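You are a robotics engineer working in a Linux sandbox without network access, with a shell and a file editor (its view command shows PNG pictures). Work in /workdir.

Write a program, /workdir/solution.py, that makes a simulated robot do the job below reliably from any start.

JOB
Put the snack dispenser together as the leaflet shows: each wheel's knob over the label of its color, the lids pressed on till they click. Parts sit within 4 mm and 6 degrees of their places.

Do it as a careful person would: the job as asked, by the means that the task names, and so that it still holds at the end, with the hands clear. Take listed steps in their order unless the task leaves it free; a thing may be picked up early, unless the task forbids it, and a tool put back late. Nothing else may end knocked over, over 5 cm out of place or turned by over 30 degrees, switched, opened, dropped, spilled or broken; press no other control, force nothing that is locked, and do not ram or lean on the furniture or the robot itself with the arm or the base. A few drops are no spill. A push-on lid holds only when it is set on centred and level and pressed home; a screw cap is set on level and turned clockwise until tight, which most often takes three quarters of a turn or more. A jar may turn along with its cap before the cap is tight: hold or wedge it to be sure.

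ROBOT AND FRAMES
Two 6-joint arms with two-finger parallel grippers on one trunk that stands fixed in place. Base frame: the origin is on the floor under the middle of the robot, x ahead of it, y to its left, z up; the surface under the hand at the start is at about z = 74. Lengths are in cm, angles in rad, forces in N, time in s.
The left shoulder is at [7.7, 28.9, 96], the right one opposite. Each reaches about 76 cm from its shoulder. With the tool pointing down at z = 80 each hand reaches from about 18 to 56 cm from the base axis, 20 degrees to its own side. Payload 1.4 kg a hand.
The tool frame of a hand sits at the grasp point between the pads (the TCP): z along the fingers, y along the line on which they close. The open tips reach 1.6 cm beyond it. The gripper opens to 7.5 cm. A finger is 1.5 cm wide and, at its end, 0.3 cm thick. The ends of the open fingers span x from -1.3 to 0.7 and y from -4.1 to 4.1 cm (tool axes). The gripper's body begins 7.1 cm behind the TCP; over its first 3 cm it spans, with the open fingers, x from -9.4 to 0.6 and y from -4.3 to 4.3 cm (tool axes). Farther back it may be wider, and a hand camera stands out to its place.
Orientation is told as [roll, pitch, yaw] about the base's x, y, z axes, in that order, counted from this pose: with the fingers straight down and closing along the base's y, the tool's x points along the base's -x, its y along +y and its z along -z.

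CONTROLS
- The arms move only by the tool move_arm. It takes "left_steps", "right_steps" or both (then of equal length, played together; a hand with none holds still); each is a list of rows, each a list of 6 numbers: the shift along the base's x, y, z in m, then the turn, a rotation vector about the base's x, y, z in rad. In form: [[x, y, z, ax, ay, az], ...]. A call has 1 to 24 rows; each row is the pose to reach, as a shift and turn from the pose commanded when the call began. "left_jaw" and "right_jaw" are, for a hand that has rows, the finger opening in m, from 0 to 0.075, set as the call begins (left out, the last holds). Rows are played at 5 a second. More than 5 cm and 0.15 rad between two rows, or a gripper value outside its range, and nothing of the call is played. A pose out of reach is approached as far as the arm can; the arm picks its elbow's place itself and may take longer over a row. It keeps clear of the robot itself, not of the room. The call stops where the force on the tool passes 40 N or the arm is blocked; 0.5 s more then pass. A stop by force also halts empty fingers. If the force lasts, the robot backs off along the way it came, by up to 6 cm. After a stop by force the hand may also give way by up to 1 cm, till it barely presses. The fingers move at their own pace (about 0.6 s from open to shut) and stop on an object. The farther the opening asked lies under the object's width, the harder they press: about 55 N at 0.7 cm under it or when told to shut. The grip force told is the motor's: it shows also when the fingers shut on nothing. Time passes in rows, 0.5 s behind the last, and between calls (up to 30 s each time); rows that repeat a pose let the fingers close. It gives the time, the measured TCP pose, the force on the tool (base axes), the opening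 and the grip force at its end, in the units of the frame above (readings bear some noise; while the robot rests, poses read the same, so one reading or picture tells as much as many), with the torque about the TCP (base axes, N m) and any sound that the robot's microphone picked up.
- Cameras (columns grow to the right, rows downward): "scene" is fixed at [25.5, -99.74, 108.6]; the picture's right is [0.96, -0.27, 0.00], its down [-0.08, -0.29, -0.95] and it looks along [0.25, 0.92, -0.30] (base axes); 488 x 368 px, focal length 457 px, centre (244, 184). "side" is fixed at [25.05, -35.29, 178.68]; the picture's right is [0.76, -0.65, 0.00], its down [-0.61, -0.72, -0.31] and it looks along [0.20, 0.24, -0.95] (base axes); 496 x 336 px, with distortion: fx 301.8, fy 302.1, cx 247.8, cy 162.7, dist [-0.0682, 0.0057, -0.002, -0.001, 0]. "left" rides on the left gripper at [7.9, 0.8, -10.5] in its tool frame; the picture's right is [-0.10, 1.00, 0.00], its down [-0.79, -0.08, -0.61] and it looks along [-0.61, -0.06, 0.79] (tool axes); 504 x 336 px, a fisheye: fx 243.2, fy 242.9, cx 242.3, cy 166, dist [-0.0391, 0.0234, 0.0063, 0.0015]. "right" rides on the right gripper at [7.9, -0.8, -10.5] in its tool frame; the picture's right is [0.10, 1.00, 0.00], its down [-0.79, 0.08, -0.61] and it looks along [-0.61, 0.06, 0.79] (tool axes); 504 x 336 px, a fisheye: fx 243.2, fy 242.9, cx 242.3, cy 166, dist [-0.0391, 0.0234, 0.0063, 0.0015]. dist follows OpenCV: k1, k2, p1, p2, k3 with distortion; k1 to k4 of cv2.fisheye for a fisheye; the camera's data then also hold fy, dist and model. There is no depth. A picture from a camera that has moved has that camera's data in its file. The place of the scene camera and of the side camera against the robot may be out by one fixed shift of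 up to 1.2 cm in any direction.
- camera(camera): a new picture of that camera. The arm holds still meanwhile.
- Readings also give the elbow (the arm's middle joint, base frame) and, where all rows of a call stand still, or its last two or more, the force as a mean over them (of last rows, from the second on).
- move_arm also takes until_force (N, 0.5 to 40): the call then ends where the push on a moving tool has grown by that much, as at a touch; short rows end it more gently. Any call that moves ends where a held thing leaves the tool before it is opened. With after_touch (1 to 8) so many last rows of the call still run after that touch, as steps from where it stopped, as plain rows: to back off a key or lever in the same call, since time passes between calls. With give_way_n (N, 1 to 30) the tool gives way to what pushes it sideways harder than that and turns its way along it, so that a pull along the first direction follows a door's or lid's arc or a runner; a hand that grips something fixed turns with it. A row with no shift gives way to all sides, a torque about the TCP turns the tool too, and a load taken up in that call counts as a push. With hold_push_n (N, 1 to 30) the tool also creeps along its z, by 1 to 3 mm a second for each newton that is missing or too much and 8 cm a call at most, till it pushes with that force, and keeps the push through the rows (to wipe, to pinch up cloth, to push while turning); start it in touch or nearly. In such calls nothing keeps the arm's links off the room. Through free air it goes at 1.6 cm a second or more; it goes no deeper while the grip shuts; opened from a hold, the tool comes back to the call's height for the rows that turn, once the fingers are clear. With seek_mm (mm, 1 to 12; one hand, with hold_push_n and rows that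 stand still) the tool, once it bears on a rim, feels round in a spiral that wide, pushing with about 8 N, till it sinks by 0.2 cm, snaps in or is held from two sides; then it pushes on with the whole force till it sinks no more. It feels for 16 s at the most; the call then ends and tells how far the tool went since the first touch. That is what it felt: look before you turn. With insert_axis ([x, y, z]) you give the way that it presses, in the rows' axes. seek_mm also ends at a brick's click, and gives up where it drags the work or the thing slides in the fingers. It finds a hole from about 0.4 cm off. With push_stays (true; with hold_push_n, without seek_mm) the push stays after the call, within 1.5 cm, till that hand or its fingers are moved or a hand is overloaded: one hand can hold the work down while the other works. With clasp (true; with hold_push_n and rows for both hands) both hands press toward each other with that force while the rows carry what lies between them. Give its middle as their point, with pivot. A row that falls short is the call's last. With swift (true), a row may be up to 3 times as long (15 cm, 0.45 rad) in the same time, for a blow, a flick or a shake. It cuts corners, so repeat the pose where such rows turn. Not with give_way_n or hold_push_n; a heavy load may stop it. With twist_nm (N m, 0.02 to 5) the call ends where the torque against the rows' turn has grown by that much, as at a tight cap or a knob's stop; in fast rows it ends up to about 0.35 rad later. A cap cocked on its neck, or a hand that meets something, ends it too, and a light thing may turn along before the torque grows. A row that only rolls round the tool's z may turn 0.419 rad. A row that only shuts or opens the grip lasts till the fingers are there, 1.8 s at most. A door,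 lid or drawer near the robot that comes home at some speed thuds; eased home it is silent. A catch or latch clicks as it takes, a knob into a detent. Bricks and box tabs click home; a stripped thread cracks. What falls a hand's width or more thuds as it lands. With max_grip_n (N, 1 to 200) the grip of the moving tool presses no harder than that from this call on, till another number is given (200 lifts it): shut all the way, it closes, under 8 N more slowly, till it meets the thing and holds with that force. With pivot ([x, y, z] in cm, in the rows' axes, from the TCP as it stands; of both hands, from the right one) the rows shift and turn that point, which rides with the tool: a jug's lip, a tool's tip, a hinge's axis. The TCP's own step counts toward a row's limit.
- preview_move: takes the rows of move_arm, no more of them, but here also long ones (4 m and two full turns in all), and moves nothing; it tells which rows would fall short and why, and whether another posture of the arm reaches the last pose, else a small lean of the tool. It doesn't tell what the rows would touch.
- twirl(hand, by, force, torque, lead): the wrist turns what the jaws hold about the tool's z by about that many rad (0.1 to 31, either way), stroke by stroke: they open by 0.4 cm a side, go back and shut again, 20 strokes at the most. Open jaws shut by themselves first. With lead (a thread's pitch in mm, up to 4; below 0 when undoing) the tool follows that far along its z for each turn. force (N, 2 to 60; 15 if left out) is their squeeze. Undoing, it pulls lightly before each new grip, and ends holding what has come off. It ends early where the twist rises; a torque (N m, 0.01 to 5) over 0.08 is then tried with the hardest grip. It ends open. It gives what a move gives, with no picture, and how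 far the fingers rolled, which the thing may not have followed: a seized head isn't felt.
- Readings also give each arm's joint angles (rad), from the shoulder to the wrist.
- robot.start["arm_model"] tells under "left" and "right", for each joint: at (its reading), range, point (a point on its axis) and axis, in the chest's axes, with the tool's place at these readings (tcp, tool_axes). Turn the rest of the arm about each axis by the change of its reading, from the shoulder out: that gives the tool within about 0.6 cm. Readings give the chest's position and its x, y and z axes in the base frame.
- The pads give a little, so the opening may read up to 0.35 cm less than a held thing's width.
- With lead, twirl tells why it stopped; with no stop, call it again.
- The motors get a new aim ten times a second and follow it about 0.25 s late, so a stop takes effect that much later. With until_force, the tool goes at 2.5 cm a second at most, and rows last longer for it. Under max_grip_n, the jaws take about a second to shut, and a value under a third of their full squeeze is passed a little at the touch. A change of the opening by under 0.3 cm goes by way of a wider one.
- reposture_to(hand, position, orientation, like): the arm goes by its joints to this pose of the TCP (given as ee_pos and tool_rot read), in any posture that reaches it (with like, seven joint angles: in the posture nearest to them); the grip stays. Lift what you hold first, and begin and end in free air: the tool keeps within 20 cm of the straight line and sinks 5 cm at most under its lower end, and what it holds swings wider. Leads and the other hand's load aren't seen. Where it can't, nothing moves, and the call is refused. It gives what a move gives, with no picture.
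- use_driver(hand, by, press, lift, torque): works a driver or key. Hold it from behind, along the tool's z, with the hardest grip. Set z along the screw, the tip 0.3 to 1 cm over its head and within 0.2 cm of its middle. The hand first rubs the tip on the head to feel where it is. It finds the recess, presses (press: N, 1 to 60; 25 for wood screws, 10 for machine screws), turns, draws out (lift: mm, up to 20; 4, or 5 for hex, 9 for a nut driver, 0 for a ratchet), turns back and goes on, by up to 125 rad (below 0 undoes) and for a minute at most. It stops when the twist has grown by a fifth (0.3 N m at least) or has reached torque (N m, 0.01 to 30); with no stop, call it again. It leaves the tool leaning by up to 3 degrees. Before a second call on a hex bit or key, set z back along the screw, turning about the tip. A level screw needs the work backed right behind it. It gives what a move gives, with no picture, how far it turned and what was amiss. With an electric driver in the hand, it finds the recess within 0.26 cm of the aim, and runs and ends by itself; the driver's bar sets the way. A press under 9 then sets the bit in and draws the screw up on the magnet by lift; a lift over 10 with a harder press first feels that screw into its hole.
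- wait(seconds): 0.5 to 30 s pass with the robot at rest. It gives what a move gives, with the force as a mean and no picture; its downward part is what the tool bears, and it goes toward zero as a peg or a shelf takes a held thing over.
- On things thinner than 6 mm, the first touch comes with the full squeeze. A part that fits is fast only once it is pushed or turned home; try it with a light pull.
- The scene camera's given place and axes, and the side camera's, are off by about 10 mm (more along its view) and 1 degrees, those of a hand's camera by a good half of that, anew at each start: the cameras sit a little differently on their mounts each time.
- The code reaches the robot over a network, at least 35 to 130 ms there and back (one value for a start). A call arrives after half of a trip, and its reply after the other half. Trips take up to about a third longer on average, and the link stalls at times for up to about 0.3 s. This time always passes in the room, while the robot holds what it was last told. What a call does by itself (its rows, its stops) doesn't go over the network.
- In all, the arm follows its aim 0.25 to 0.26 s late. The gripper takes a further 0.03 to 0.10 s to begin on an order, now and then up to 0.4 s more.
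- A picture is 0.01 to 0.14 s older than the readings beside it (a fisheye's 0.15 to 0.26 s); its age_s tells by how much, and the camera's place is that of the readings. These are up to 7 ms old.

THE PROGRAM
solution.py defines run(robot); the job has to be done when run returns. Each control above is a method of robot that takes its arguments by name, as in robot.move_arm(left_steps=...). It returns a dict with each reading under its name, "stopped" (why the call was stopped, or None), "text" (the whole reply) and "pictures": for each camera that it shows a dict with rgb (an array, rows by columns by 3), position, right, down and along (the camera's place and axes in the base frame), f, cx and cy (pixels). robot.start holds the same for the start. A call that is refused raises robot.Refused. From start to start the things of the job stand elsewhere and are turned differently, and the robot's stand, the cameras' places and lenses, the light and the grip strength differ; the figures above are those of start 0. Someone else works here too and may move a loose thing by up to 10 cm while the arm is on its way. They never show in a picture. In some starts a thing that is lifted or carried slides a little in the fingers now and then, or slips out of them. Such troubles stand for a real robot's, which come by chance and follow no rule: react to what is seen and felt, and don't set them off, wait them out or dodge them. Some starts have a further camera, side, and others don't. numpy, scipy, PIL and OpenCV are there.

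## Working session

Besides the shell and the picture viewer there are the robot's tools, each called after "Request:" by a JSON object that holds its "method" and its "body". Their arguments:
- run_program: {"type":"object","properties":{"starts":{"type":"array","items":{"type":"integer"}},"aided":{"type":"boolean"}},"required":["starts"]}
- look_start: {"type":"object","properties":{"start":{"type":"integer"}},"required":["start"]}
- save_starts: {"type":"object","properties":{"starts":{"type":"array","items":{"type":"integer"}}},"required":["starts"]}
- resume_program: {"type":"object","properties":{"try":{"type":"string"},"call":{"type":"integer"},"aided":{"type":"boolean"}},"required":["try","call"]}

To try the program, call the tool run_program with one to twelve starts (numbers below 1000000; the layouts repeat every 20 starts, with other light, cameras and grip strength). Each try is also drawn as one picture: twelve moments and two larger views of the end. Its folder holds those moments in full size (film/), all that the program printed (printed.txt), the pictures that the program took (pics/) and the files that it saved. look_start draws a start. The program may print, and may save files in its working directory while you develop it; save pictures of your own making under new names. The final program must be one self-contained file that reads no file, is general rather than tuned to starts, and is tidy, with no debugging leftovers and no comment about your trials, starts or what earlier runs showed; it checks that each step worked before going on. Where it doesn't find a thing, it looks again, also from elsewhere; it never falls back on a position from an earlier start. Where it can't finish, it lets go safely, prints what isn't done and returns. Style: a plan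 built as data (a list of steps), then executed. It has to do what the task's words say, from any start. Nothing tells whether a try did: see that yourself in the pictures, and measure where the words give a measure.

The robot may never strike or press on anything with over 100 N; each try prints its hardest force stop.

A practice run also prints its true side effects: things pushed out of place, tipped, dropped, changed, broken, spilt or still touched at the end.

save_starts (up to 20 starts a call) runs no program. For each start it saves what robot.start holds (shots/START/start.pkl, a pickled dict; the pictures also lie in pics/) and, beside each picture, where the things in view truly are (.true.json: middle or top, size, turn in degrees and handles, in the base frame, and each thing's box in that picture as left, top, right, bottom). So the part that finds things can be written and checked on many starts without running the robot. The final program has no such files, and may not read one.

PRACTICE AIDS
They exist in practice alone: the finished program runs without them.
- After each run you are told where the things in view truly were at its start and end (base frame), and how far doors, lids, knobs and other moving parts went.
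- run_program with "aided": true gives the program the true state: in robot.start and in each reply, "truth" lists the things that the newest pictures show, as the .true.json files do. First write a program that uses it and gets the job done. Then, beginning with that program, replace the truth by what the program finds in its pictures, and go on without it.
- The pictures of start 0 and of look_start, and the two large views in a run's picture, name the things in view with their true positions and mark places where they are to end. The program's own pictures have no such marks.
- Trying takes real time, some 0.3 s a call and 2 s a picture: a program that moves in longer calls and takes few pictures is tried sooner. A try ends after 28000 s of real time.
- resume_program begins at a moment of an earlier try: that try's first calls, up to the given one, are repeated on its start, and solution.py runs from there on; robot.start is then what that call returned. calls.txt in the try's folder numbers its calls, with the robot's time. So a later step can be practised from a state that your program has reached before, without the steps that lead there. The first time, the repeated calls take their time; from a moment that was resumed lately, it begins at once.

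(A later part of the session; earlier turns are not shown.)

```bash
cd /workdir/dev; cat src/8_job.py
```

```text
# -------------------------------------------------------------------- skills

ORDER = list(SEATS)
BOLDEST = ['foot', 'bridge', 'block', 'lid', 'canister', 'chute', 'green', 'orange', 'leg', 'leaflet']
GOOD_SITE, OPEN_SPOT, SITE_ROOM = (41, 0), (45, 30), [[both(15), both(9), (0, 30)]]
Move = namedtuple('Move', 'cost thing hand grasp to')
COST = attrgetter('cost')

# Poses of the left hand (point, heading, tilt, roll) from which its camera sees the table; the right one mirrors them.
OVERVIEW = [((37, 14, 102), -0.5, 17, 0), ((47, 16, 100), -0.35, 20, -0.5), ((47, 36, 100), 0.1, 20, 0.5),
            ((34, 42, 98), -1.1, 3, 0), ((30, 30, 97), 0.05, 2, 0)]
PARKED = ((27, 48, 100), 0.6, 10, 0)


def mirrored(hand, point, heading, tilt, roll):
    k = SIDE[hand]
    return tool_pose(np.multiply(point, (1, k, 1)), k * heading, tilt * DEG, k * roll)


class Scout(Mover):
    """Knows which parts are where, and which of them are fitted."""

    def __init__(self, robot):
        super().__init__(robot)
        self.labels, self.clicked, self.handled = {}, set(), False

    @property
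    def foot(self):
        return self.world.all('foot')[0]

    def fitted(self, kind=None):
        return [thing for thing in self.world.things if thing.side is not None and kind in (None, thing.kind)]

    def unfitted(self):
        return [NAMES[kind] for kind in ORDER for _ in range(PARTS[kind] - len(self.fitted(kind)))]

    def loose(self, *kinds):
        return [thing for thing in self.world.things if thing.side is None and thing.kind in kinds]

    def in_sight(self):
        """The things that pictures can check. A wheel under a canister is mostly hidden, and cannot come out."""
        covered = [part.side for part in self.fitted('canister')]
        return [thing for thing in self.world.things if thing.kind not in self.labels or thing.side not in covered]

    def sides(self, kind):
        """The seats of a kind that are still empty."""
        every = [0] if kind == 'bridge' else [-1, 1] if PARTS[kind] == 2 else [self.labels[kind]]
        return [side for side in every if side not in [part.side for part in self.fitted(kind)]]

    def supports(self, kind, side):
        into = SEATS[kind].into
        if into == 'foot':
            return self.world.all('foot')
        return [part for part in self.fitted(into) if part.side * side >= 0]

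    def home(self, thing, side):
        """The seat's pose in the foot's frame, if the thing sits in it."""
        T = inv(self.world.where(self.foot)) @ self.world.where(thing)
        home = min([seat_pose(thing.kind, side) @ turn for turn in SEATS[thing.kind].turns],
                   key=lambda seat: norm(gap(T, seat)[3:]))
        error = gap(T, home)
        spins = thing.kind == 'leg' or thing.kind in self.labels
        sits = norm(error[:2]) < 0.8 and error[2] < 0.45 and (spins or norm(error[3:]) < 6 * DEG)
        return home if sits and (thing.kind != 'lid' or side in self.clicked) else None

    def look(self, hand, *doubted, among=None):
        """Takes a picture and gives the things that it confirms. Doubted things are sought farther round."""
        world, view, seen = self.world, self.picture(hand), []
        world.see_fingers(hand, view)
        for thing in sorted(among or world.things, key=lambda t: (t.grasp is not None, BOLDEST.index(t.kind))):
            if thing.kind == 'leaflet':
                continue
            fit = world.see(hand, view, thing, world.slips(thing, thing in doubted))
            if fit and margin(thing, fit) > 0:
                seen.append(thing)
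                thing.gone = False
            elif fit and not thing.parent:
                tones = view.sample(place(thing.T, thing.shape.body), world.hiders(thing))[1]
                thing.gone |= len(tones) > 40 and likeness(tones - world.greys[hand], 'table').mean() > 0.7
        return seen

    def park(self, hand):
        T = mirrored(hand, *PARKED)
        if norm(gap(T, self.world.tool(hand))[:3]) > 4:
            self.travel(hand, T, None if self.world.held(hand) else 3.0)

    def sight(self, hand, point):
        return point - self.world.where(self.world.arms[hand].camera)[:3, 3]

    def watch(self, hand, point, across=np.zeros(3)):
        """Brings a free hand's camera to bear on a point, if it can."""
        T = self.planner.vantage(hand, point, across)
        if T is not None:
            self.travel(hand, T, 3.0)
        return T is not None

    def shots(self, overview, points):
        """Pictures by both hands: from the overview poses that have room, and of each point from two sides."""
        world, shots = self.world, []

        def shoot(hand):
            view = self.picture(hand)
            world.see_fingers(hand, view)
            shots.append(Shot(hand, view, self.reply))

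        for hand in sorted(SIDE, key=lambda h: -SIDE[h] * world.tool(h)[1, 3]):
            self.park(hand)
        for hand in SIDE:
            shoot(hand)
            for stand in overview:
                T = self.planner.roomy(hand, mirrored(hand, *stand))
                if T is not None:
                    self.travel(hand, T, 3.0)
                    shoot(hand)
            for point, second in product(points, (0, 1)):
                if SIDE[hand] * point[1] > -25 and self.watch(hand, point, second * self.sight(hand, point)):
                    shoot(hand)
            self.park(hand)
        return shots

    def likely(self, kind):
        """Poses at which a missing thing is sought first: where it was, its seats and, for a leg, the packing block."""
        poses = [trace.T for trace in self.world.traces if trace.kind == kind][-2:]
        if kind == 'leg':
            poses += [block.T @ pose(p=(x, 0, 0.4)) for block in self.world.all('block') for x in both(3.5)]
        if kind in SEATS and self.world.all('foot'):
            poses += [self.foot.T @ seat_pose(kind, side) for side in self.sides(kind) if self.supports(kind, side)]
        return poses

    def survey(self):
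        """Finds the missing things and checks the known ones, if need be from further places."""
        world, first = self.world, self.world.table is None
        overview, spots = self.shots(OVERVIEW, world.last_seen()), []
        for least in (0.07, 0.05, 0.03, 0.03):
            finder, known = Finder(world, overview + (spots and self.shots([], spots))), self.in_sight()
            if first:
                finder.learn_table()
            self.seek(finder, least)
            finder.check(known)
            if not set(known) <= set(world.things):
                self.seek(finder, least)
            if first:
                finder.learn_table()
            spots = finder.strange_spots()[:3] if world.missing() else []
            world.read(self.reply)
            if not spots:
                return world.traces.clear()
        raise NotFound('not found: ' + ', '.join(NAMES[kind] for kind in world.missing()))

    def seek(self, finder, least):
        """Takes the clear finds first. Once parts have been handled, they may also have fallen."""
        def find_all(guesses, least):
            for kind, count in PARTS.items():
                while len(self.world.all(kind)) < count and self.find(finder, kind, guesses(kind), least):
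                    pass

        find_all(finder.by_colour, 0.09)
        if self.handled and self.world.missing():
            find_all(partial(finder.by_edges, spots=self.world.last_seen() + finder.strange_spots()), least)
        find_all(finder.by_colour, 0.04)

    def find(self, finder, kind, guesses, least):
        thing = finder.find(kind, self.likely(kind), guesses, least)
        if thing and kind == 'foot':
            unturned = any(trace.kind == kind and norm(gap(trace.T, thing.T)[3:]) < 0.3 for trace in self.world.traces)
            labels = finder.labels(thing) or unturned and self.labels
            if not labels:
                self.world.things.remove(thing)
                return False
            self.labels = labels
        for side in self.sides(kind) if thing and kind in SEATS and self.world.all('foot') else []:
            if self.supports(kind, side) and self.home(thing, side) is not None:
                thing.side, thing.home = side, self.home(thing, side)
                self.world.hand_over(thing, self.foot)
        return thing is not None


class Handler(Scout):
    """Picks things up and lets go of them."""

    def grip(self, hand, thing, grasp):
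        world = self.world
        if any(other.gone for other in world.things):
            raise Trouble('a thing is not where it was')
        self.park(OTHER[hand])
        self.travel(hand, way_out(world.where(thing) @ grasp.T, BACK_OFF), grasp.opening)
        outside, self.handled = world.tool(hand), True
        try:
            self.close_in(hand, thing, grasp)
        except Trouble:
            self.planner.failures[hand, id(grasp)] += 2
            self.jaw(hand, grasp.opening)
            self.slide(hand, outside, 0.7)
            world.forget(thing)
            raise
        world.hand_over(thing, world.arms[hand].tool)
        world.loosen(thing, variances((0.12, 0.2, 0.12), 2.5))
        thing.grasp = grasp

    def close_in(self, hand, thing, grasp):
        """Nears a thing in stages, with a look before each, and shuts the fingers on it."""
        world, planned, name = self.world, self.world.where(thing), NAMES[thing.kind]
        for distance in (2.2, 0, None):
            seen = thing in self.look(hand, thing) or distance is None and not thing.gone
            if not seen or norm(gap(world.where(thing), planned) * [1, 1, 1, 6, 6, 6]) > 1.5:
                raise Trouble('the %s is not where it was' % name)
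            if distance is None:
                self.settle(hand, world.where(thing) @ grasp.T)
            elif not self.slide(hand, way_out(world.where(thing) @ grasp.T, distance), 0.6, until_force=20):
                raise Trouble('the hand met something at the %s' % name)
        if abs(self.jaw(hand, 0) - grasp.width) > 0.6:
            raise Trouble('the hand missed the %s' % name)

    def lift(self, hand, thing, grasp):
        """Grips a thing and raises it, farther if it slides in the fingers."""
        self.grip(hand, thing, grasp)
        height = self.world.where(thing)[2, 3] + LIFT
        for _ in range(2):
            lacking = height - self.world.where(thing)[2, 3]
            if lacking > 1:
                self.slide(hand, shifted(self.world.tool(hand), lacking * UP), 0.6)
                self.check_hold(hand, self.look(hand))

    def check_hold(self, hand, seen):
        """The fingers' opening tells whether they hold a thing; for a thin wall the pictures have to."""
        thing = self.world.held(hand)
        if self.world.widths[hand] < max(thing.grasp.width - 1.2, 0.08 * (thing not in seen)):
            self.lose(hand)

    def let_go(self, hand, parent, T, spread):
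        """Opens the hand and draws it back; the thing is then expected at T in its new parent."""
        world, thing = self.world, self.world.held(hand)
        opening, thing.grasp = thing.grasp.opening, None
        world.reset(thing, parent, T, spread)
        self.jaw(hand, opening)
        self.back_off(hand)

    def set_down(self, hand, T):
        world, thing = self.world, self.world.held(hand)
        self.travel(hand, shifted(T, LIFT * UP) @ inv(thing.T))
        self.check_hold(hand, self.look(hand))
        if self.slide(hand, shifted(T, 0.8 * UP) @ inv(thing.T), 0.5, until_force=25):
            self.settle(hand, shifted(T, 0.8 * UP) @ inv(thing.T), upright=0.3)
            self.slide(hand, shifted(T, -0.25 * UP) @ inv(thing.T), 0.25, until_force=15)
        self.rest(hand, T)

    def rest(self, hand, T):
        """Lets go of a thing that rests on the table much as at T."""
        thing = self.world.held(hand)
        self.let_go(hand, None, twist(T, gap(self.world.where(thing), T) * [1, 1, 0, 0, 0, 1]), 4 * self.world.NUDGED)
        if thing not in self.look(hand, thing):
            thing.gone = True

    def stroke(self, hand, thing, tools):
        """Goes down beside a thing with shut fingers and pushes it."""
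        self.park(OTHER[hand])
        self.travel(hand, way_out(tools[0], BACK_OFF), 0)
        self.look(hand, thing)
        if self.slide(hand, tools[0], 0.5, until_force=15):
            self.slide(hand, tools[1], 0.5, until_force=25)
            thing.T = shifted(thing.T, (self.world.tool(hand) - tools[0])[:3, 3] * [0.8, 0.8, 0])
        self.back_off(hand)

    def free_hands(self):
        """Puts what the hands hold back on the table."""
        for hand in SIDE:
            thing = self.world.held(hand)
            if thing and thing.kind == 'foot':
                self.rest(hand, on_table(pose(), 0, 0, yaw_of(self.world.where(thing))))
            elif thing:
                self.check_hold(hand, [thing])
                self.put_back(hand, thing)

    def withdraw(self):
        """Leaves the hands empty and out of the way, as far as that can be done."""
        for action in [self.free_hands] * 2 + [partial(self.park, hand) for hand in SIDE]:
            try:
                action()
            except Trouble as trouble:
                print('Trouble:', trouble)

    def put_back(self, hand, thing):
        here, held = self.world.where(thing), [thing.grasp._replace(T=inv(thing.T))]
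        if self.planner.gap_at(hand, self.world.tool(hand)) < 0.5:
            self.slide(hand, shifted(self.world.tool(hand), LIFT * UP), 0.5)
        self.park(OTHER[hand])
        spots, others = self.planner.spots(thing, [], 300), self.planner.bodies(thing)
        costs = [self.planner.costs(hand, held, T, LIFT, others)[0] + norm(gap(T, here)[:3]) / 15 + 3 * (T[2, 2] < 0.9)
                 for T in spots]
        if not np.isfinite(costs).any():
            raise Trouble('no room to put down the %s' % NAMES[thing.kind])
        self.set_down(hand, spots[np.argmin(costs)])


class Builder(Handler):
    """Chooses how to carry out each step, and does it."""

    def seat(self, kind, side):
        """A part's place in the foot's frame, following how the parts under it sit."""
        T = seat_pose(kind, side)
        below = [part for part in self.supports(kind, side) if part.parent]
        if not below:
            return T
        mouths = np.array([[part.home[0, 3] or T[0, 3], 0, T[2, 3] + SEATS[kind].depth] for part in below])
        moves = [part.T @ inv(part.home) for part in below]
        shifts = np.array([place(move, [mouth])[0] - mouth for move, mouth in zip(moves, mouths)])
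        yaw = yaw_of(moves[0]) if len(below) == 1 else np.diff(shifts[:, 1])[0] / np.diff(mouths[:, 0])[0]
        return twist(T, np.r_[np.clip(shifts.mean(0)[:2], -0.3, 0.3), 0, 0, 0, np.clip(yaw, -0.04, 0.04)])

    def built_before(self, kind, F):
        """The foot at F, with the parts that go on before this kind."""
        return [(self.foot.shape.boxes, F)] + [
< truncated lines 315-382 >
...ht pushes that take a thing clear of others, with the tool's poses at both ends."""
        planner, T = self.planner, self.world.where(thing)
        skin, others = place(T, thing.shape.skin), planner.bodies(thing)
        under = np.r_[place(T, [thing.shape.middle])[0, :2], max(skin[:, 2].min(), TABLE)]
        for heading, run in product(AROUND, (3, 6, 10, 15, 21)):
            frame = pose(rz(heading * DEG), under)
            way, (along, aside, _) = frame[:3, 0], place(inv(frame), skin).T
            gaps = Obstacles(others).clearance(skin + np.linspace(0, run, 2 + run)[:, None, None] * way, 0)
            if gaps.min() < min(gaps[0], 0.5) - 0.3 or self.world.inland(skin + run * way).min() < 2:
                continue
            ends = [shifted(frame, (along[abs(aside) < 1.5].min() + ahead) * way) for ahead in (-1.6, run - 0.4)]
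            then = min(*[planner.pick_costs(hand, thing, shifted(T, run * way)).min() for hand in SIDE],
                       30 + norm(abs(under + run * way)[:2] - OPEN_SPOT))
            for hand in SIDE:
                costs = planner.costs(hand, PUSHES, ends[0], 0, others, [(thing.shape.boxes, T)])
                for U in np.linspace(*ends, 3 + run // 4)[1:]:
                    costs += planner.costs(hand, PUSHES, U, 0, [], others, np.isfinite(costs))
                push = PUSHES[costs.argmin()]
                yield Move(costs.min() / 8 + then + run / 4 - gaps[-1], thing, hand, push, ends @ push.T)

    def shove(self, things):
        """Pushes one of the things along with shut fingers. Where it ends up is left to the next survey."""
        move = min(chain(*map(self.pushes, things)), key=COST, default=None)
        if move is None or not np.isfinite(move.cost):
            raise Trouble('no way to get at the %s' % NAMES[things[0].kind])
        self.stroke(move.hand, move.thing, move.to)
        self.world.forget(move.thing)
        raise Trouble('the %s had to be pushed clear' % NAMES[move.thing.kind])

    def carry_out(self, move):
        if not np.isfinite(move.cost):
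            return self.make_room([move.thing])
        self.lift(move.hand, move.thing, move.grasp)
        self.set_down(move.hand, move.to)

    def clear_foot(self):
        """Takes away the loose parts that lie on or against the foot."""
        built = Obstacles([(part.shape.boxes, self.world.where(part)) for part in [self.foot] + self.fitted()])
        for thing in self.loose(*ORDER):
            if built.clearance(place(thing.T, thing.shape.skin)[None], 0) < 0.6:
                self.carry_out(self.aside(thing, self.foot.T))

    def gather(self):
        """Fetches the parts that the hands could not get at once the dispenser stands before them."""
        F = self.world.where(self.foot)
        for thing in sorted(self.loose(*ORDER[2:]), key=lambda t: t.T[0, 3]):
            following = ORDER[min(ORDER.index(thing.kind) + 1, len(ORDER) - 1)]
            later = self.built_before(following, F) + self.left_lying(thing)
            now, then = [min(self.planner.pick_costs(hand, thing, others=others).min() for hand in SIDE)
                         for others in (None, later)]
            if then > now + 2:
                self.carry_out(self.aside(thing, F))

    def site_cost(self, F):
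        """How hard the parts are to seat with the foot at F."""
        others = [(thing.shape.boxes, self.world.where(thing)) for thing in self.loose(*FIXTURES)]

        def cost(kind, side, beside=()):
            mates = self.built_before(kind, F) + [(SHAPES[kind].boxes, F @ seat_pose(kind, s)) for s in beside]
            near = max(SIDE, key=lambda h: SIDE[h] * sum(self.world.where(t)[1, 3] for t in self.world.all(kind)))
            seat, least = SEATS[kind], np.inf
            for hand, extra in ((near, 0), (OTHER[near], 4)):
                for turn in seat.turns if kind in self.labels else seat.turns[:1]:
                    if least > extra + 1:
                        costs = self.planner.costs(hand, GRASPS[kind], F @ seat_pose(kind, side) @ turn,
                                                   seat.depth + HOVER, others, mates)
                        least = min(least, extra + (costs + [g.cost for g in GRASPS[kind]]).min())
            return least

        total = 0.0
        for kind in ORDER[::-1]:
            sides = self.sides(kind)
            if np.isfinite(total):
                total += (cost(kind, sides[0]) if len(sides) == 1 else
                          min(cost(kind, first) + cost(kind, -first, [first]) for first in sides))
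        return total

    @cached_property
    def site_costs(self):
        return np.array([min(30, self.site_cost(on_table(pose(), *GOOD_SITE, yaw * DEG))) for yaw in AROUND])

    def sweep(self, path):
        """The loose things that the foot would meet on a path, or None if it cannot go there."""
        world, skin = self.world, self.foot.shape.skin
        rim = place(path, skin[(skin[:, 2] == 0) & (abs(skin[:, :2]) > (12, 6)).any(1)])
        inland = world.inland(rim).min(1)
        if inland.min() < min(-1, inland[0] - 0.3) or inland[-1] < min(0, inland[0]):
            return None
        met = []
        for thing in self.loose(*FIXTURES, *ORDER):
            gaps = Obstacles([(thing.shape.boxes, world.where(thing))]).clearance(rim, 0)
            if gaps.min() < min(1.6, gaps[0] - 0.3):
                if thing.kind in (*FIXTURES, 'leg'):
                    return None
                met.append(thing)
        return met

    def drag(self, F, swing, cleared):
        """The best way to make a swing from F, once the cleared things are gone."""
        path, grasps = F @ swing.path, GRASPS['foot']
        others = self.planner.bodies(self.foot, *cleared)
        costs = {hand: np.array([g.cost / 4 if g.T[0, 3] * swing.end > 0 else np.inf for g in grasps]) for hand in SIDE}
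        for hand, T in product(SIDE, path[[0, -1, 4, 2, 6]]):
            costs[hand] += self.planner.costs(hand, grasps, T, 0, others, only=np.isfinite(costs[hand])) / 10
        hand = min(SIDE, key=lambda h: costs[h].min())
        return Move(costs[hand].min(), self.foot, hand, grasps[costs[hand].argmin()], path)

    def plan_site(self):
        """The first of up to two drags to a better site, with the things in its way and all poses to come."""
        start = self.world.where(self.foot)
        least, best = self.site_cost(start) - 1, None
        if least < self.site_costs.min() + 2:
            return None
        ends = np.array([swing.path[-1] for swing in SWINGS])
        sites = (start @ ends)[:, None] @ np.r_[[pose()], ends]
        efforts = np.array([swing.cost for swing in SWINGS])
        efforts = efforts[:, None] + np.r_[0, efforts]
        hopes = efforts + 0.5 * np.maximum(norm(sites[..., :2, 3] - GOOD_SITE) - 3, 0) + np.interp(
            np.arctan2(sites[..., 1, 0], sites[..., 0, 0]), np.radians(AROUND), self.site_costs, period=2 * np.pi)
        firsts, judged = {}, 0
        for k in np.argsort(hopes, None):
            i, j = np.unravel_index(k, hopes.shape)
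            if hopes[i, j] + 0.5 > least or judged > 25 and best:
                break
            if i not in firsts:
                met = self.sweep(start @ SWINGS[i].path)
                firsts[i] = met, met is not None and self.drag(start, SWINGS[i], met)
            met, first = firsts[i]
            if not first or not np.isfinite(first.cost):
                continue
            onward = first.to[-1] @ SWINGS[j - 1].path if j else first.to[-1:]
            later = self.sweep(onward)
            if later is None:
                continue
            cost = first.cost + 1.5 * len(set(met + later))
            if j and hopes[i, j] + cost < least:
                cost += self.drag(first.to[-1], SWINGS[j - 1], met + later).cost
            if hopes[i, j] + cost < least:
                judged += 1
                cost += efforts[i, j] + self.site_cost(sites[i, j])
                if cost < least:
                    least, best = cost, (first, met, np.r_[first.to, onward])
        return best

    def place_foot(self):
        """Walks the foot, by one socket and then the other, to where the arms can build on it."""
        world, foot = self.world, self.foot
        for _ in range(0 if self.fitted() else 5):
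            plan = self.plan_site()
            if plan is None:
                return
            move, met, poses = plan
            for thing in met:
                self.carry_out(self.aside(thing, poses[-1], avoid=[(SITE_ROOM, T) for T in poses[::2]]))
            self.grip(move.hand, foot, move.grasp)
            for k, tool in enumerate(move.to[1:] @ inv(foot.T)):
                free = self.slide(move.hand, tool, 0.8, until_force=25)
                if k % 2 or not free:
                    world.may_turn(foot, world.tool(move.hand)[:3, 3], 4)
                    self.look(move.hand)
                if not free:
                    break
            self.rest(move.hand, move.to[-1])

    def next_side(self, kind):
        """Of two empty seats, the one that a part in the other would hinder most."""
        F = self.world.where(self.foot)
        hand = max(SIDE, key=lambda h: SIDE[h] * sum(self.world.where(t)[1, 3] for t in self.loose(kind)))

        def hindered(side):
            mates = self.built_before(kind, F) + [(SHAPES[kind].boxes, F @ seat_pose(kind, -side))]
            return self.planner.seat_costs(hand, kind, side, F, GRASPS[kind], [], mates)[0].min()
        return max(self.sides(kind), key=hindered)

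    def fit_all(self, kind):
        while self.sides(kind):
            self.fit(kind)

    def fit(self, kind):
        """Puts a loose part into its seat, by way of the table if one grasp will not do."""
        side = self.next_side(kind)
        if any(part.side * side >= 0 and part.kind in ORDER[ORDER.index(kind) + 1:] for part in self.fitted()):
            raise Trouble('the place of the %s is built over' % NAMES[kind])
        for _ in range(7):
            F, things = self.world.where(self.foot), self.loose(kind)
            move = min([self.direct(thing, self.onward(thing, F, [side])) for thing in things], key=COST)
            if move.cost > (30 if kind == 'leg' else 6):
                detour = min([self.aside(thing, F, [side]) for thing in things], key=COST)
                if detour.cost + 2 < move.cost:
                    self.carry_out(detour)
                    continue
            if np.isfinite(move.cost):
                self.lift(move.hand, move.thing, move.grasp)
                return self.insert(move.hand, side)
            self.make_room(things)
        raise Trouble('no way to bring the %s to its place' % NAMES[kind])

    def best_turn(self, hand, side):
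        """Of the turns in which the held part may sit, the easiest for the grip as it is, or else as it was planned."""
        thing, F = self.world.held(hand), self.world.where(self.foot)
        for grasp in (thing.grasp._replace(T=inv(thing.T)), thing.grasp):
            cost, turn = self.seat_costs(hand, thing, side, F, [grasp])
            if np.isfinite(cost[0]):
                return SEATS[thing.kind].turns[turn[0]]
        raise Trouble('the %s cannot be fitted from this grip' % NAMES[thing.kind])

    def insert(self, hand, side):
        """Carries the held part over its seat, leads it in under both cameras and lets go."""
        world, thing = self.world, self.world.held(hand)
        kind, seat, other = thing.kind, SEATS[thing.kind], OTHER[hand]
        turn = self.best_turn(hand, side)

        def tool_for(stage):
            return world.where(self.foot) @ self.seat(kind, side) @ stage @ turn @ inv(thing.T)

        def height():
            return (inv(world.where(self.foot)) @ world.where(thing))[2, 3] - seat.z

        def observe():
            seen = sum([self.look(eye, self.foot) for eye in eyes], [])
            self.check_hold(hand, seen)
            if thing not in seen:
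                raise Trouble('the %s has shifted in the hand' % NAMES[kind])
            if not set(seen) & {self.foot, *self.fitted()}:
                raise Trouble('the dispenser is not where it was')

        mouth = place(world.where(self.foot) @ seat_pose(kind, side), [seat.depth * UP])[0]
        self.travel(hand, tool_for(pose(p=(seat.depth + HOVER) * UP)))
        eyes = [hand] + [other] * self.watch(other, mouth, self.sight(hand, mouth))
        observe()
        for attempt, deeper in enumerate((0, 0, 0.22, -0.22)):
            T = world.where(self.foot) @ self.seat(kind, side)
            way = ways_in(kind, side)[self.planner.entry_costs(hand, kind, side, T, turn @ inv(thing.T)).argmin()]
            way = shifted(way, deeper * unit(self.sight(hand, mouth) * [1, 1, 0]) @ T[:3, :3])
            self.slide(hand, tool_for(way[0]), 0.5)
            if attempt:
                world.loosen(self.foot, 0.2 * world.NUDGED)
                eyes = [hand] + [other] * self.watch(other, mouth, self.sight(other, mouth))
            observe()
            self.settle(hand, tool_for(way[0]), thing.T[:3, 3], 0.3)
            above = self.aims[hand]
            self.sounds.clear()
            self.creep(hand, [tool_for(stage) for stage in way], thing.T[:3, 3])
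            for _ in range(4 * (kind == 'lid')):
                if height() < 0.6 and not self.heard_click():
                    self.creep(hand, [tool_for(pose()), tool_for(pose(p=-0.3 * UP))], thing.T[:3, 3])
            world.loosen(thing, 0.3 * world.IN_HAND)
            self.look(hand, among=[thing])
            if self.heard_click() if kind == 'lid' else height() < 0.4:
                break
            self.shift(hand, gap(above, self.aims[hand]), 0.5)
        else:
            raise Trouble('the %s does not go in' % NAMES[kind])
        if kind == 'lid':
            self.clicked.add(side)
        thing.side, thing.home = side, seat_pose(kind, side) @ turn
        self.let_go(hand, self.foot, self.seat(kind, side) @ turn, world.SEATED)
        seen = sum([self.look(eye, thing) for eye in eyes], [])
        if kind != 'lid' and self.home(thing, side) is None:
            world.forget(thing)
        if thing not in seen or thing not in world.things:
            raise Trouble('the %s is not seen to sit in its place' % NAMES[kind])

    def heard_click(self):
        return any(word in sound for sound in self.sounds for word in ('snap', 'click'))

    def inspect(self):
        """Looks at the finished dispenser from several sides."""
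        middle, things = self.world.where(self.foot)[:3, 3] + 16 * UP, self.in_sight()
        Finder(self.world, self.shots([], [middle])).check(things)
        self.world.read(self.reply)
        for thing in self.fitted():
            if thing in things and thing.kind != 'lid' and self.home(thing, thing.side) is None:
                self.world.forget(thing)
        if self.world.missing():
            raise Trouble('not in place: ' + ', '.join(NAMES[kind] for kind in self.world.missing()))
```

```bash
cd /workdir/runs; for s in 320 322 323; do echo == $s; grep -E "SLID|LIFTED|TROUBLE|^  LIFT " 038_start$s/log.txt | cut -c1-100 | tr '\n' '|' | sed 's/LIFTED/\n LIFTED/g' | awk '{print}' | cut -c1-160; done; echo; sed -n 175,250p 038_start321/log.txt | cut -c1-200
```

```text
== 320
  LIFT 3.5|  
 LIFTED bridge est-true [-13.  -9.  -0.]|SLID leg by 2.0 w1.86|  LIFT 1.5|  LIFT 2.1|  
 LIFTED leg est-true [-17. -11.   1.]|  LIFT 3.5|  
 LIFTED leg est-true [-17. -11.   1.]|SLID bridge by 0.5 w5.56|  LIFT 3.0|  
 LIFTED bridge est-true [-17. -13.   0.]|  LIFT 3.5|  
 LIFTED chute est-true [-7. -9. -0.]|  LIFT 3.5|  
 LIFTED chute est-true [ -7. -13.   0.]|  LIFT 3.5|  
 LIFTED orange est-true [-10.  -9.   1.]|  LIFT 3.5|  
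 LIFTED orange est-true [-8. -9.  1.]|  LIFT 3.5|  
 LIFTED green est-true [-9. -9.  1.]|SLID canister by 1.9 w5.78|  LIFT 1.6|  LIFT 2.0|  
 LIFTED canister est-true [ -8. -10.   1.]|  LIFT 3.5|  
 LIFTED canister est-true [-10. -12.   1.]|SLID lid by 0.1 w2.0|  LIFT 3.4|  
 LIFTED lid est-true [-19. -12.   1.]|  LIFT 3.5|  
 LIFTED lid est-true [-14.  -8.   2.]|
== 322
SLID bridge by 0.4 w5.55|  LIFT 3.1|  
 LIFTED bridge est-true [-1.  1.  0.]|  LIFT 3.5|  
 LIFTED leg est-true [-6. -2. -1.]|SLID leg by 2.2 w1.86|  LIFT 1.3|  LIFT 2.3|  
 LIFTED leg est-true [-11.  -2.  -1.]|TROUBLE the leg does not go in ['execute', 'fit_all', 'fit', 'g', 'insert'] #244|  LIFT 3.5|  
 LIFTED leg est-true [-5.  0.  0.]|  LIFT 3.5|  
 LIFTED bridge est-true [7. 2. 0.]|  LIFT 3.5|  
 LIFTED chute est-true [ 6. -1. -0.]|  LIFT 3.5|  
 LIFTED chute est-true [ 6. -6.  1.]|SLID chute by 0.8 w5.52|  LIFT 2.7|  
 LIFTED chute est-true [ 7. -1. -0.]|  LIFT 3.5|  
 LIFTED orange est-true [4. 2. 0.]|  LIFT 3.5|  
 LIFTED orange est-true [ 5. -2. -1.]|  LIFT 3.5|  
 LIFTED green est-true [ 4.  4. -0.]|  LIFT 3.5|  
 LIFTED green est-true [6. 0. 0.]|SLID canister by 1.6 w5.77|  LIFT 1.9|  LIFT 1.7|  
 LIFTED canister est-true [ 2. -6. -1.]|  LIFT 3.5|  
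 LIFTED canister est-true [ 7. -3.  0.]|  LIFT 3.5|  
 LIFTED lid est-true [-12.   2.   0.]|SLID lid by 0.6 w2.0|  LIFT 2.9|  
 LIFTED lid est-true [-6.  3.  1.]|
== 323
SLID leg by 2.1 w1.86|  LIFT 1.4|  LIFT 1.9|  
 LIFTED leg est-true [-8. -2.  1.]|SLID leg by 2.2 w1.86|  LIFT 1.3|  LIFT 2.4|  
 LIFTED leg est-true [-9. -2.  1.]|SLID bridge by 0.1 w5.55|  LIFT 3.4|  
 LIFTED bridge est-true [-5. -1. -1.]|SLID chute by 1.6 w5.5|  LIFT 1.9|  LIFT 1.7|  
 LIFTED chute est-true [-0. -1. -0.]|SLID chute by 1.3 w5.5|  LIFT 2.2|  LIFT 1.4|  
 LIFTED chute est-true [ 0.  0. -1.]|  LIFT 3.5|  
 LIFTED orange est-true [ 1. -1.  1.]|  LIFT 3.5|  
 LIFTED orange est-true [1. 0. 1.]|  LIFT 3.5|  
 LIFTED green est-true [-4. -1.  0.]|SLID canister by 1.1 w5.76|  LIFT 2.4|  
 LIFTED canister est-true [-1. -4. 10.]|  LIFT 3.5|  
 LIFTED canister est-true [ 0. -5.  2.]|SLID lid by 0.5 w2.0|  LIFT 3.0|  
 LIFTED lid est-true [-11.  -0.   2.]|  LIFT 3.5|  
 LIFTED lid est-true [-7.  0.  1.]|

   t269 #172 r n1   at[ 42.71 -41.89  81.42] off[-0.2  0.4 -1.1] F[ 3. -2. -1.] w3.98 
   t270 #173 r n4 jaw0.0  at[ 42.72 -41.86  81.44] off[-0.1  0.7 -0.9] F[ 3. -1.  0.] w1.87 
   t272 #174 r n4 jaw2.6  at[ 42.68 -41.94  81.45] off[-0.5 -0.1 -0.9] F[ 2. -0. -1.] w2.57 
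   t273 #175 r n4   at[ 42.68 -41.95  83.21] off[-0.4 -0.2 -2.1] F[ 0.  1. -3.] w2.57 
   t275 #176 r n4 jaw0.0  at[ 42.66 -41.94  83.23] off[-0.6 -0.1 -1.9] F[ 0. -0.  0.] w1.85 
SLID leg by 1.8 w1.85
  LIFT 1.7
   t276 #177 r n3   at[ 42.65 -41.93  84.9 ] off[-0.7 -0.1 -2.5] F[ 3.  0. -3.] w1.1 
    ALT leg own n50 0.15 0.22 0.20 0.12 0.17 z-0.3/-0.2/-1.1/-1.8/-2.0
  LOOK 44 r lift2 foo69/146 bri61/50 blo79/137 lid57/59 can46/123 can60/98 chu61/63 chu41/20! gre60/33 ora57/12! leg70/60 leg64/50[ 2.7 -0.3  1.9  1.7  4.4 -0.4] 
  LIFTED leg est-true [ 4. -3. 29.]
INSERT leg right -1 [317s #179]
   t286 #181 r n34   at[37.83  9.01 86.89] off[  8.3 -13.3  -1. ] R4 F[ 1. -6.  0.] w1.1 rel[20.7  6.  40.4  1.3 -3.9 -0.8] 
   t290 #182 l n15 jaw3.0  at[33.58 42.67 90.18] off[-1.5 -0.   0.1] F[-2. -4.  0.] w2.95 
    ALT leg own n47 0.08 0.16 0.14 0.15 0.14 z-0.1/-0.7/-0.7/-1.6/-2.4
  LOOK 45 r observe foo81/136[-1.4  1.8  0.   0.  -0.   0.3] bri81/113 can58/101 can57/164 chu73/156 chu75/19 gre64/53 ora58/29 leg58/47[ 1.1 -0.2  0.4  1.4 -0.2  3.2] 
    REL r 45 [24.4  6.5 39.5  1.3 -3.6 -4.9] est-true [-1.5 -0.5 29.8]
    ALT leg far n18 -0.02 -0.04 -0.04 0.01 0.01 z0.0/-1.9/-0.8/-1.7/-2.4
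  LOOK 46 l observe foo69/85 bri84/118 blo61/13! lid61/19 lid59/24 can50/59 can59/226 chu54/54 chu74/87 gre53/16! ora61/31 leg33/13! leg55/23[ 7.5  0.7 14.8 -0.2 -1.3 -0.4] 
    REL l -76 [23.5  8.2 23.   2.5 -3.  -4.4] est-true [-2.   0.1 13.3]
   t294 #187 r n5   at[37.72  9.26 87.05] off[ 15.3 -24.7  -6.9] R8 F[  0. -10.  -2.] w1.1 rel[18.2  5.1 24.5  0.9 -3.5 -1.3] 
    ALT leg own n59 0.06 0.07 0.20 0.17 0.05 z0.1/-0.3/-1.1/-1.3/-2.0
  LOOK 47 r observe foo79/124[-2.9  3.3  0.   0.  -0.   0.5] bri81/99 can59/72 can58/141 chu73/157 chu75/29 gre64/53 ora54/17! leg66/70[ 5.  -0.7 10.3 -2.5 -3.3 -2.1] 
    REL r 48 [23.   9.4 13.1  3.1 -1.2  1. ] est-true [ 0.3 -0.6  1.4]
    ALT leg far n23 0.05 -0.00 -0.01 -0.06 -0.07 z0.0/0.7/-0.8/-1.6/-2.5
  LOOK 48 l observe foo67/86 bri84/118 blo60/13! lid61/20 lid59/24 can51/59 can57/226 chu54/54 chu74/88 gre50/16! ora61/31 leg32/13! leg60/23 
    REL l -76 [22.5  9.9 12.6  3.  -1.3  1.5] est-true [-0.3  0.   1. ]
   t298 #192 r n2   at[37.25  9.93 87.28] off[ 16.9 -29.5  -8. ] R9 F[  1. -10.  -2.] w1.1 rel[13.3  4.2 14.8  1.5 -1.2  1. ] 
   t299 #193 r n1   at[36.81 10.54 87.51] off[ 15.2 -29.8  -8.2] R10 F[  0. -10.  -2.] w1.1 rel[ 5.9 -0.6 17.1  0.3 -1.   0.4] 
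   t300 #194 r n1   at[36.78 10.76 87.68] off[ 15.  -29.8  -8.3] R9 F[8. 1. 1.] w1.12 rel[ 2.2 -0.9 18.8 -0.1 -0.2  0.2] 
   t301 #195 r n1   at[36.69 10.89 87.74] off[ 13.9 -29.5  -9.4] R9 F[ -1. -11.  -4.] w1.1 rel[ 0.3 -1.7 19.3 -0.3  0.   0.4] 
   t302 #196 r n1   at[36.63 11.   87.84] off[ 12.8 -28.7  -9.6] R9 F[ -2. -13.  -4.] w1.1 rel[-1.3 -2.3 20.4 -0.4  0.2  0.4] 
   t303 #197 r n1   at[36.62 11.05 88.06] off[ 11.8 -28.  -10.1] R8 F[8. 2. 1.] w1.1 rel[-2.3 -2.2 22.6 -0.4  0.5 -0.1] 
   t304 #198 r n1   at[35.67 13.07 88.53] off[ 1.3 -7.9 -4.7] R2 F[-2. -3. -3.] w1.1 rel[-34.   -7.9  27.7  -1.6   5.9   1.1] 
   t306 #199 r n6   at[36.05 12.63 88.17] off[-1.6  0.2 -0.8] F[-1.  1. -1.] w1.08 rel[-27.3  -4.4  23.9  -1.    5.1   0.6] 
   t307 #200 r n6   at[36.37 12.59 87.96] off[-2.7  9.7  8.4] R3 F[1. 4. 9.] w1.08 rel[-25.5   0.7  21.8   0.2   4.8   0.5] 
   t308 #201 r n1   at[36.42 12.64 87.95] off[-2.2 10.2  8.3] R3 F[0. 2. 9.] w1.08 rel[-26.    1.6  21.7   0.3   4.9   0.6] 
    ALT leg own n70 0.10 0.24 0.14 0.05 0.02 z-0.0/0.0/-0.6/-1.4/-2.6
  LOOK 49 r insert leg71/71[ 7.6  1.6 -4.7 -0.8  5.3  0.2] 
    REL r 57 [-22.9  -6.9  21.7  -4.6   2.9   1. ] est-true [-15.2  -4.   -1. ]
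   t311 #203 r n7   at[35.22 13.72 88.45] off[-0.7 -2.8 -3.2] F[ 1.  1. -1.] w1.08 rel[-42.1 -20.1  27.6  -7.1   6.1   1.8] 
   t313 #204 r n7   at[36.59 11.06 88.81] off[-2.5 -1.6 -3.2] F[ 4.  5. -1.] w1.08 rel[-3.3 -2.7 29.9 -0.7  0.7  0. ] 
   t315 #205 l n8 jaw3.0  at[45.05 25.19 99.34] off[-0.9 -1.8  1.5] F[-4. -0. -2.] w2.95 
    ALT leg own n71 0.24 0.21 0.01 -0.02 -0.02 z-0.0/-0.5/-0.6/-1.6/-2.4
  LOOK 50 r observe foo78/106[-9.3 15.4  0.1  0.2 -0.2  3.6] bri78/109[ 2.8 -1.  -0.   0.   0.   0.4] can52/41 can57/143[ 2.2 -0.4 -0.   0.  -0.  -0.1] chu77/150 chu66/74 gre68/45 ora38/17! leg70/71[-
    REL r 51 [14.7  8.2 29.2 -0.9  0.7 -4.7] est-true [-1.   0.7  0.9]
    ALT leg far n30 0.07 0.12 0.02 -0.12 -0.09 z-0.0/-0.2/-0.6/-1.6/-2.4
  LOOK 51 l observe foo64/186 blo40/26! lid68/27 can61/128 can76/172 chu77/107 chu81/92 gre68/38 leg62/16 leg59/30 
    REL l -109 [15.1  8.  29.6 -1.3  0.8 -4.4] est-true [-0.7  1.2  0.9]
   t319 #210 r n2   at[35.29 11.99 88.81] off[-2.5 -2.5 -2.8] F[ 2.  5. -1.] w1.08 rel[ 5.7  2.2 30.  -0.6  0.2 -1.5] 
   t320 #211 r n1   at[35.05 12.25 88.82] off[-2.  -2.6 -2.7] F[ 5.  7. -0.] w1.08 rel[ 2.7  1.7 30.1 -0.   0.1 -0.5] 
   t321 #212 r n1   at[34.9  12.35 88.78] off[-2.3 -2.6 -3. ] F[ 2.  2. -2.] w1.08 rel[ 1.3  0.5 29.8 -0.1  0.  -0.2] 
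   t322 #213 r n1   at[34.91 12.44 88.81] off[-1.7 -2.2 -2.8] F[1. 1. 0.] w1.08 rel[ 0.5  1.5 30.   0.2  0.   0.1] 
   t322 #214 r n1   at[34.86 12.49 88.81] off[-1.7 -1.8 -2.7] F[ 0. -1. -3.] w1.08 rel[-0.1  1.2 30.1  0.2  0.   0.1] 
   t324 #215 r n2   at[34.87 12.47 88.75] off[-1.2 -1.8 -0.4] F[1. 1. 0.] w1.08 rel[ 0.1  1.2 29.4  0.2  0.   0.1] 
   t325 #216 r n2   at[34.82 12.47 88.31] off[-1.3 -1.6 -0.3] F[1. 3. 1.] w1.08 rel[-0.1  0.8 25.   0.3 -0.   0.2] 
   t326 #217 r n3   at[34.81 12.44 87.83] off[-1.3 -1.8  1. ] F[2. 2. 3.] w1.08 rel[ 0.   0.5 20.3  0.2  0.1  0.1] 
   t327 #218 r n4   at[34.75 12.58 86.75] off[-2.  -0.4 -0.5] F[-4. -6. -0.] w1.08 rel[-1.3 -0.2  9.4 -0.1 -0.1  0. ] 
   t329 #219 r n3   at[34.84 12.41 86.07] off[-1.4 -1.2  0.4] F[0. 1. 1.] w1.08 rel[ 0.4  0.4  2.6  0.1  0.1 -0. ] 
   t330 #220 r n3   at[34.88 12.56 85.78] off[-0.7 -0.   3.9] F[-1. -0.  5.] w1.08 rel[-1.   1.5 -0.3  0.2  0.2  0. ] 
    ALT leg own n52 0.23 0.23 0.14 -0.11 -0.09 z0.0/0.0/-0.4/-1.6/-2.3
  LOOK 52 r insert leg71/52 
    REL r 54 [-1.   1.6 -0.2  0.1  0.2 -0.9] est-true [-0.7  1.6 -0.9]
   t334 #223 r n4 jaw4.0  at[34.92 12.59 85.9 ] off[-0.4  0.3  5.1] F[ 0. -1. -0.] w3.98 
   t336 #224 r n8   at[33.56 10.89 89.77] off[ 0.7  1.3 -0.6] F[ 4.  5. -0.] w3.98 
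  LOOK 53 r insert foo75/101 bri80/135 can68/17 can57/189 chu75/138 chu66/66 gre65/44 leg63/58 
  LOOK 54 l insert foo64/182 blo38/26! lid69/26 can61/127 can75/174 chu76/107 chu81/93 gre68/38 leg62/16 leg60/34 
GRIP leg(42,-35,90) right z[-0.   -0.34 -0.94] p[0. 0. 7.] w2.0 [381s #228]
   t343 #229 l n17 jaw3.0  at[ 26.82  47.89 100.05] off[-1.3 -1.3  0.5] F[2. 2. 2.] w2.95 
   t348 #230 r n19 jaw4.0  at[ 40.87 -34.94  86.27] off[-1.6 -0.1  0.5] F[-0.  1.  1.] w3.98 
  LOOK 55 r close_in foo72/109 blo33/126! lid61/63 lid86/15 can57/115 chu63/76 chu62/19 gre64/39 leg70/58[ 4.6 12.6  0.1 -0.   0.1  0.2] 
   t351 #233 r n6  [20] at[ 42.18 -33.57  83.52] off[-2.   0.5  0.2] F[-5.  0.  1.] w3.98 
  LOOK 56 r close_in foo72/105 blo24/133! lid56/52 can53/84 chu65/70 chu56/12! gre64/42 leg73/63 
   t354 #236 r n4  [20] at[ 42.85 -33.64  81.54] off[-1.1 -0.   1.3] F[-2.  0.  2.] w3.98 
  LOOK 57 r close_in foo72/96 blo21/137! lid49/41! can55/82 chu67/60 gre67/41 leg74/65 
   t356 #239 r n1   at[ 42.79 -33.58  81.43] off[-0.9  0.3  1. ] F[1. 0. 2.] w3.98 
```

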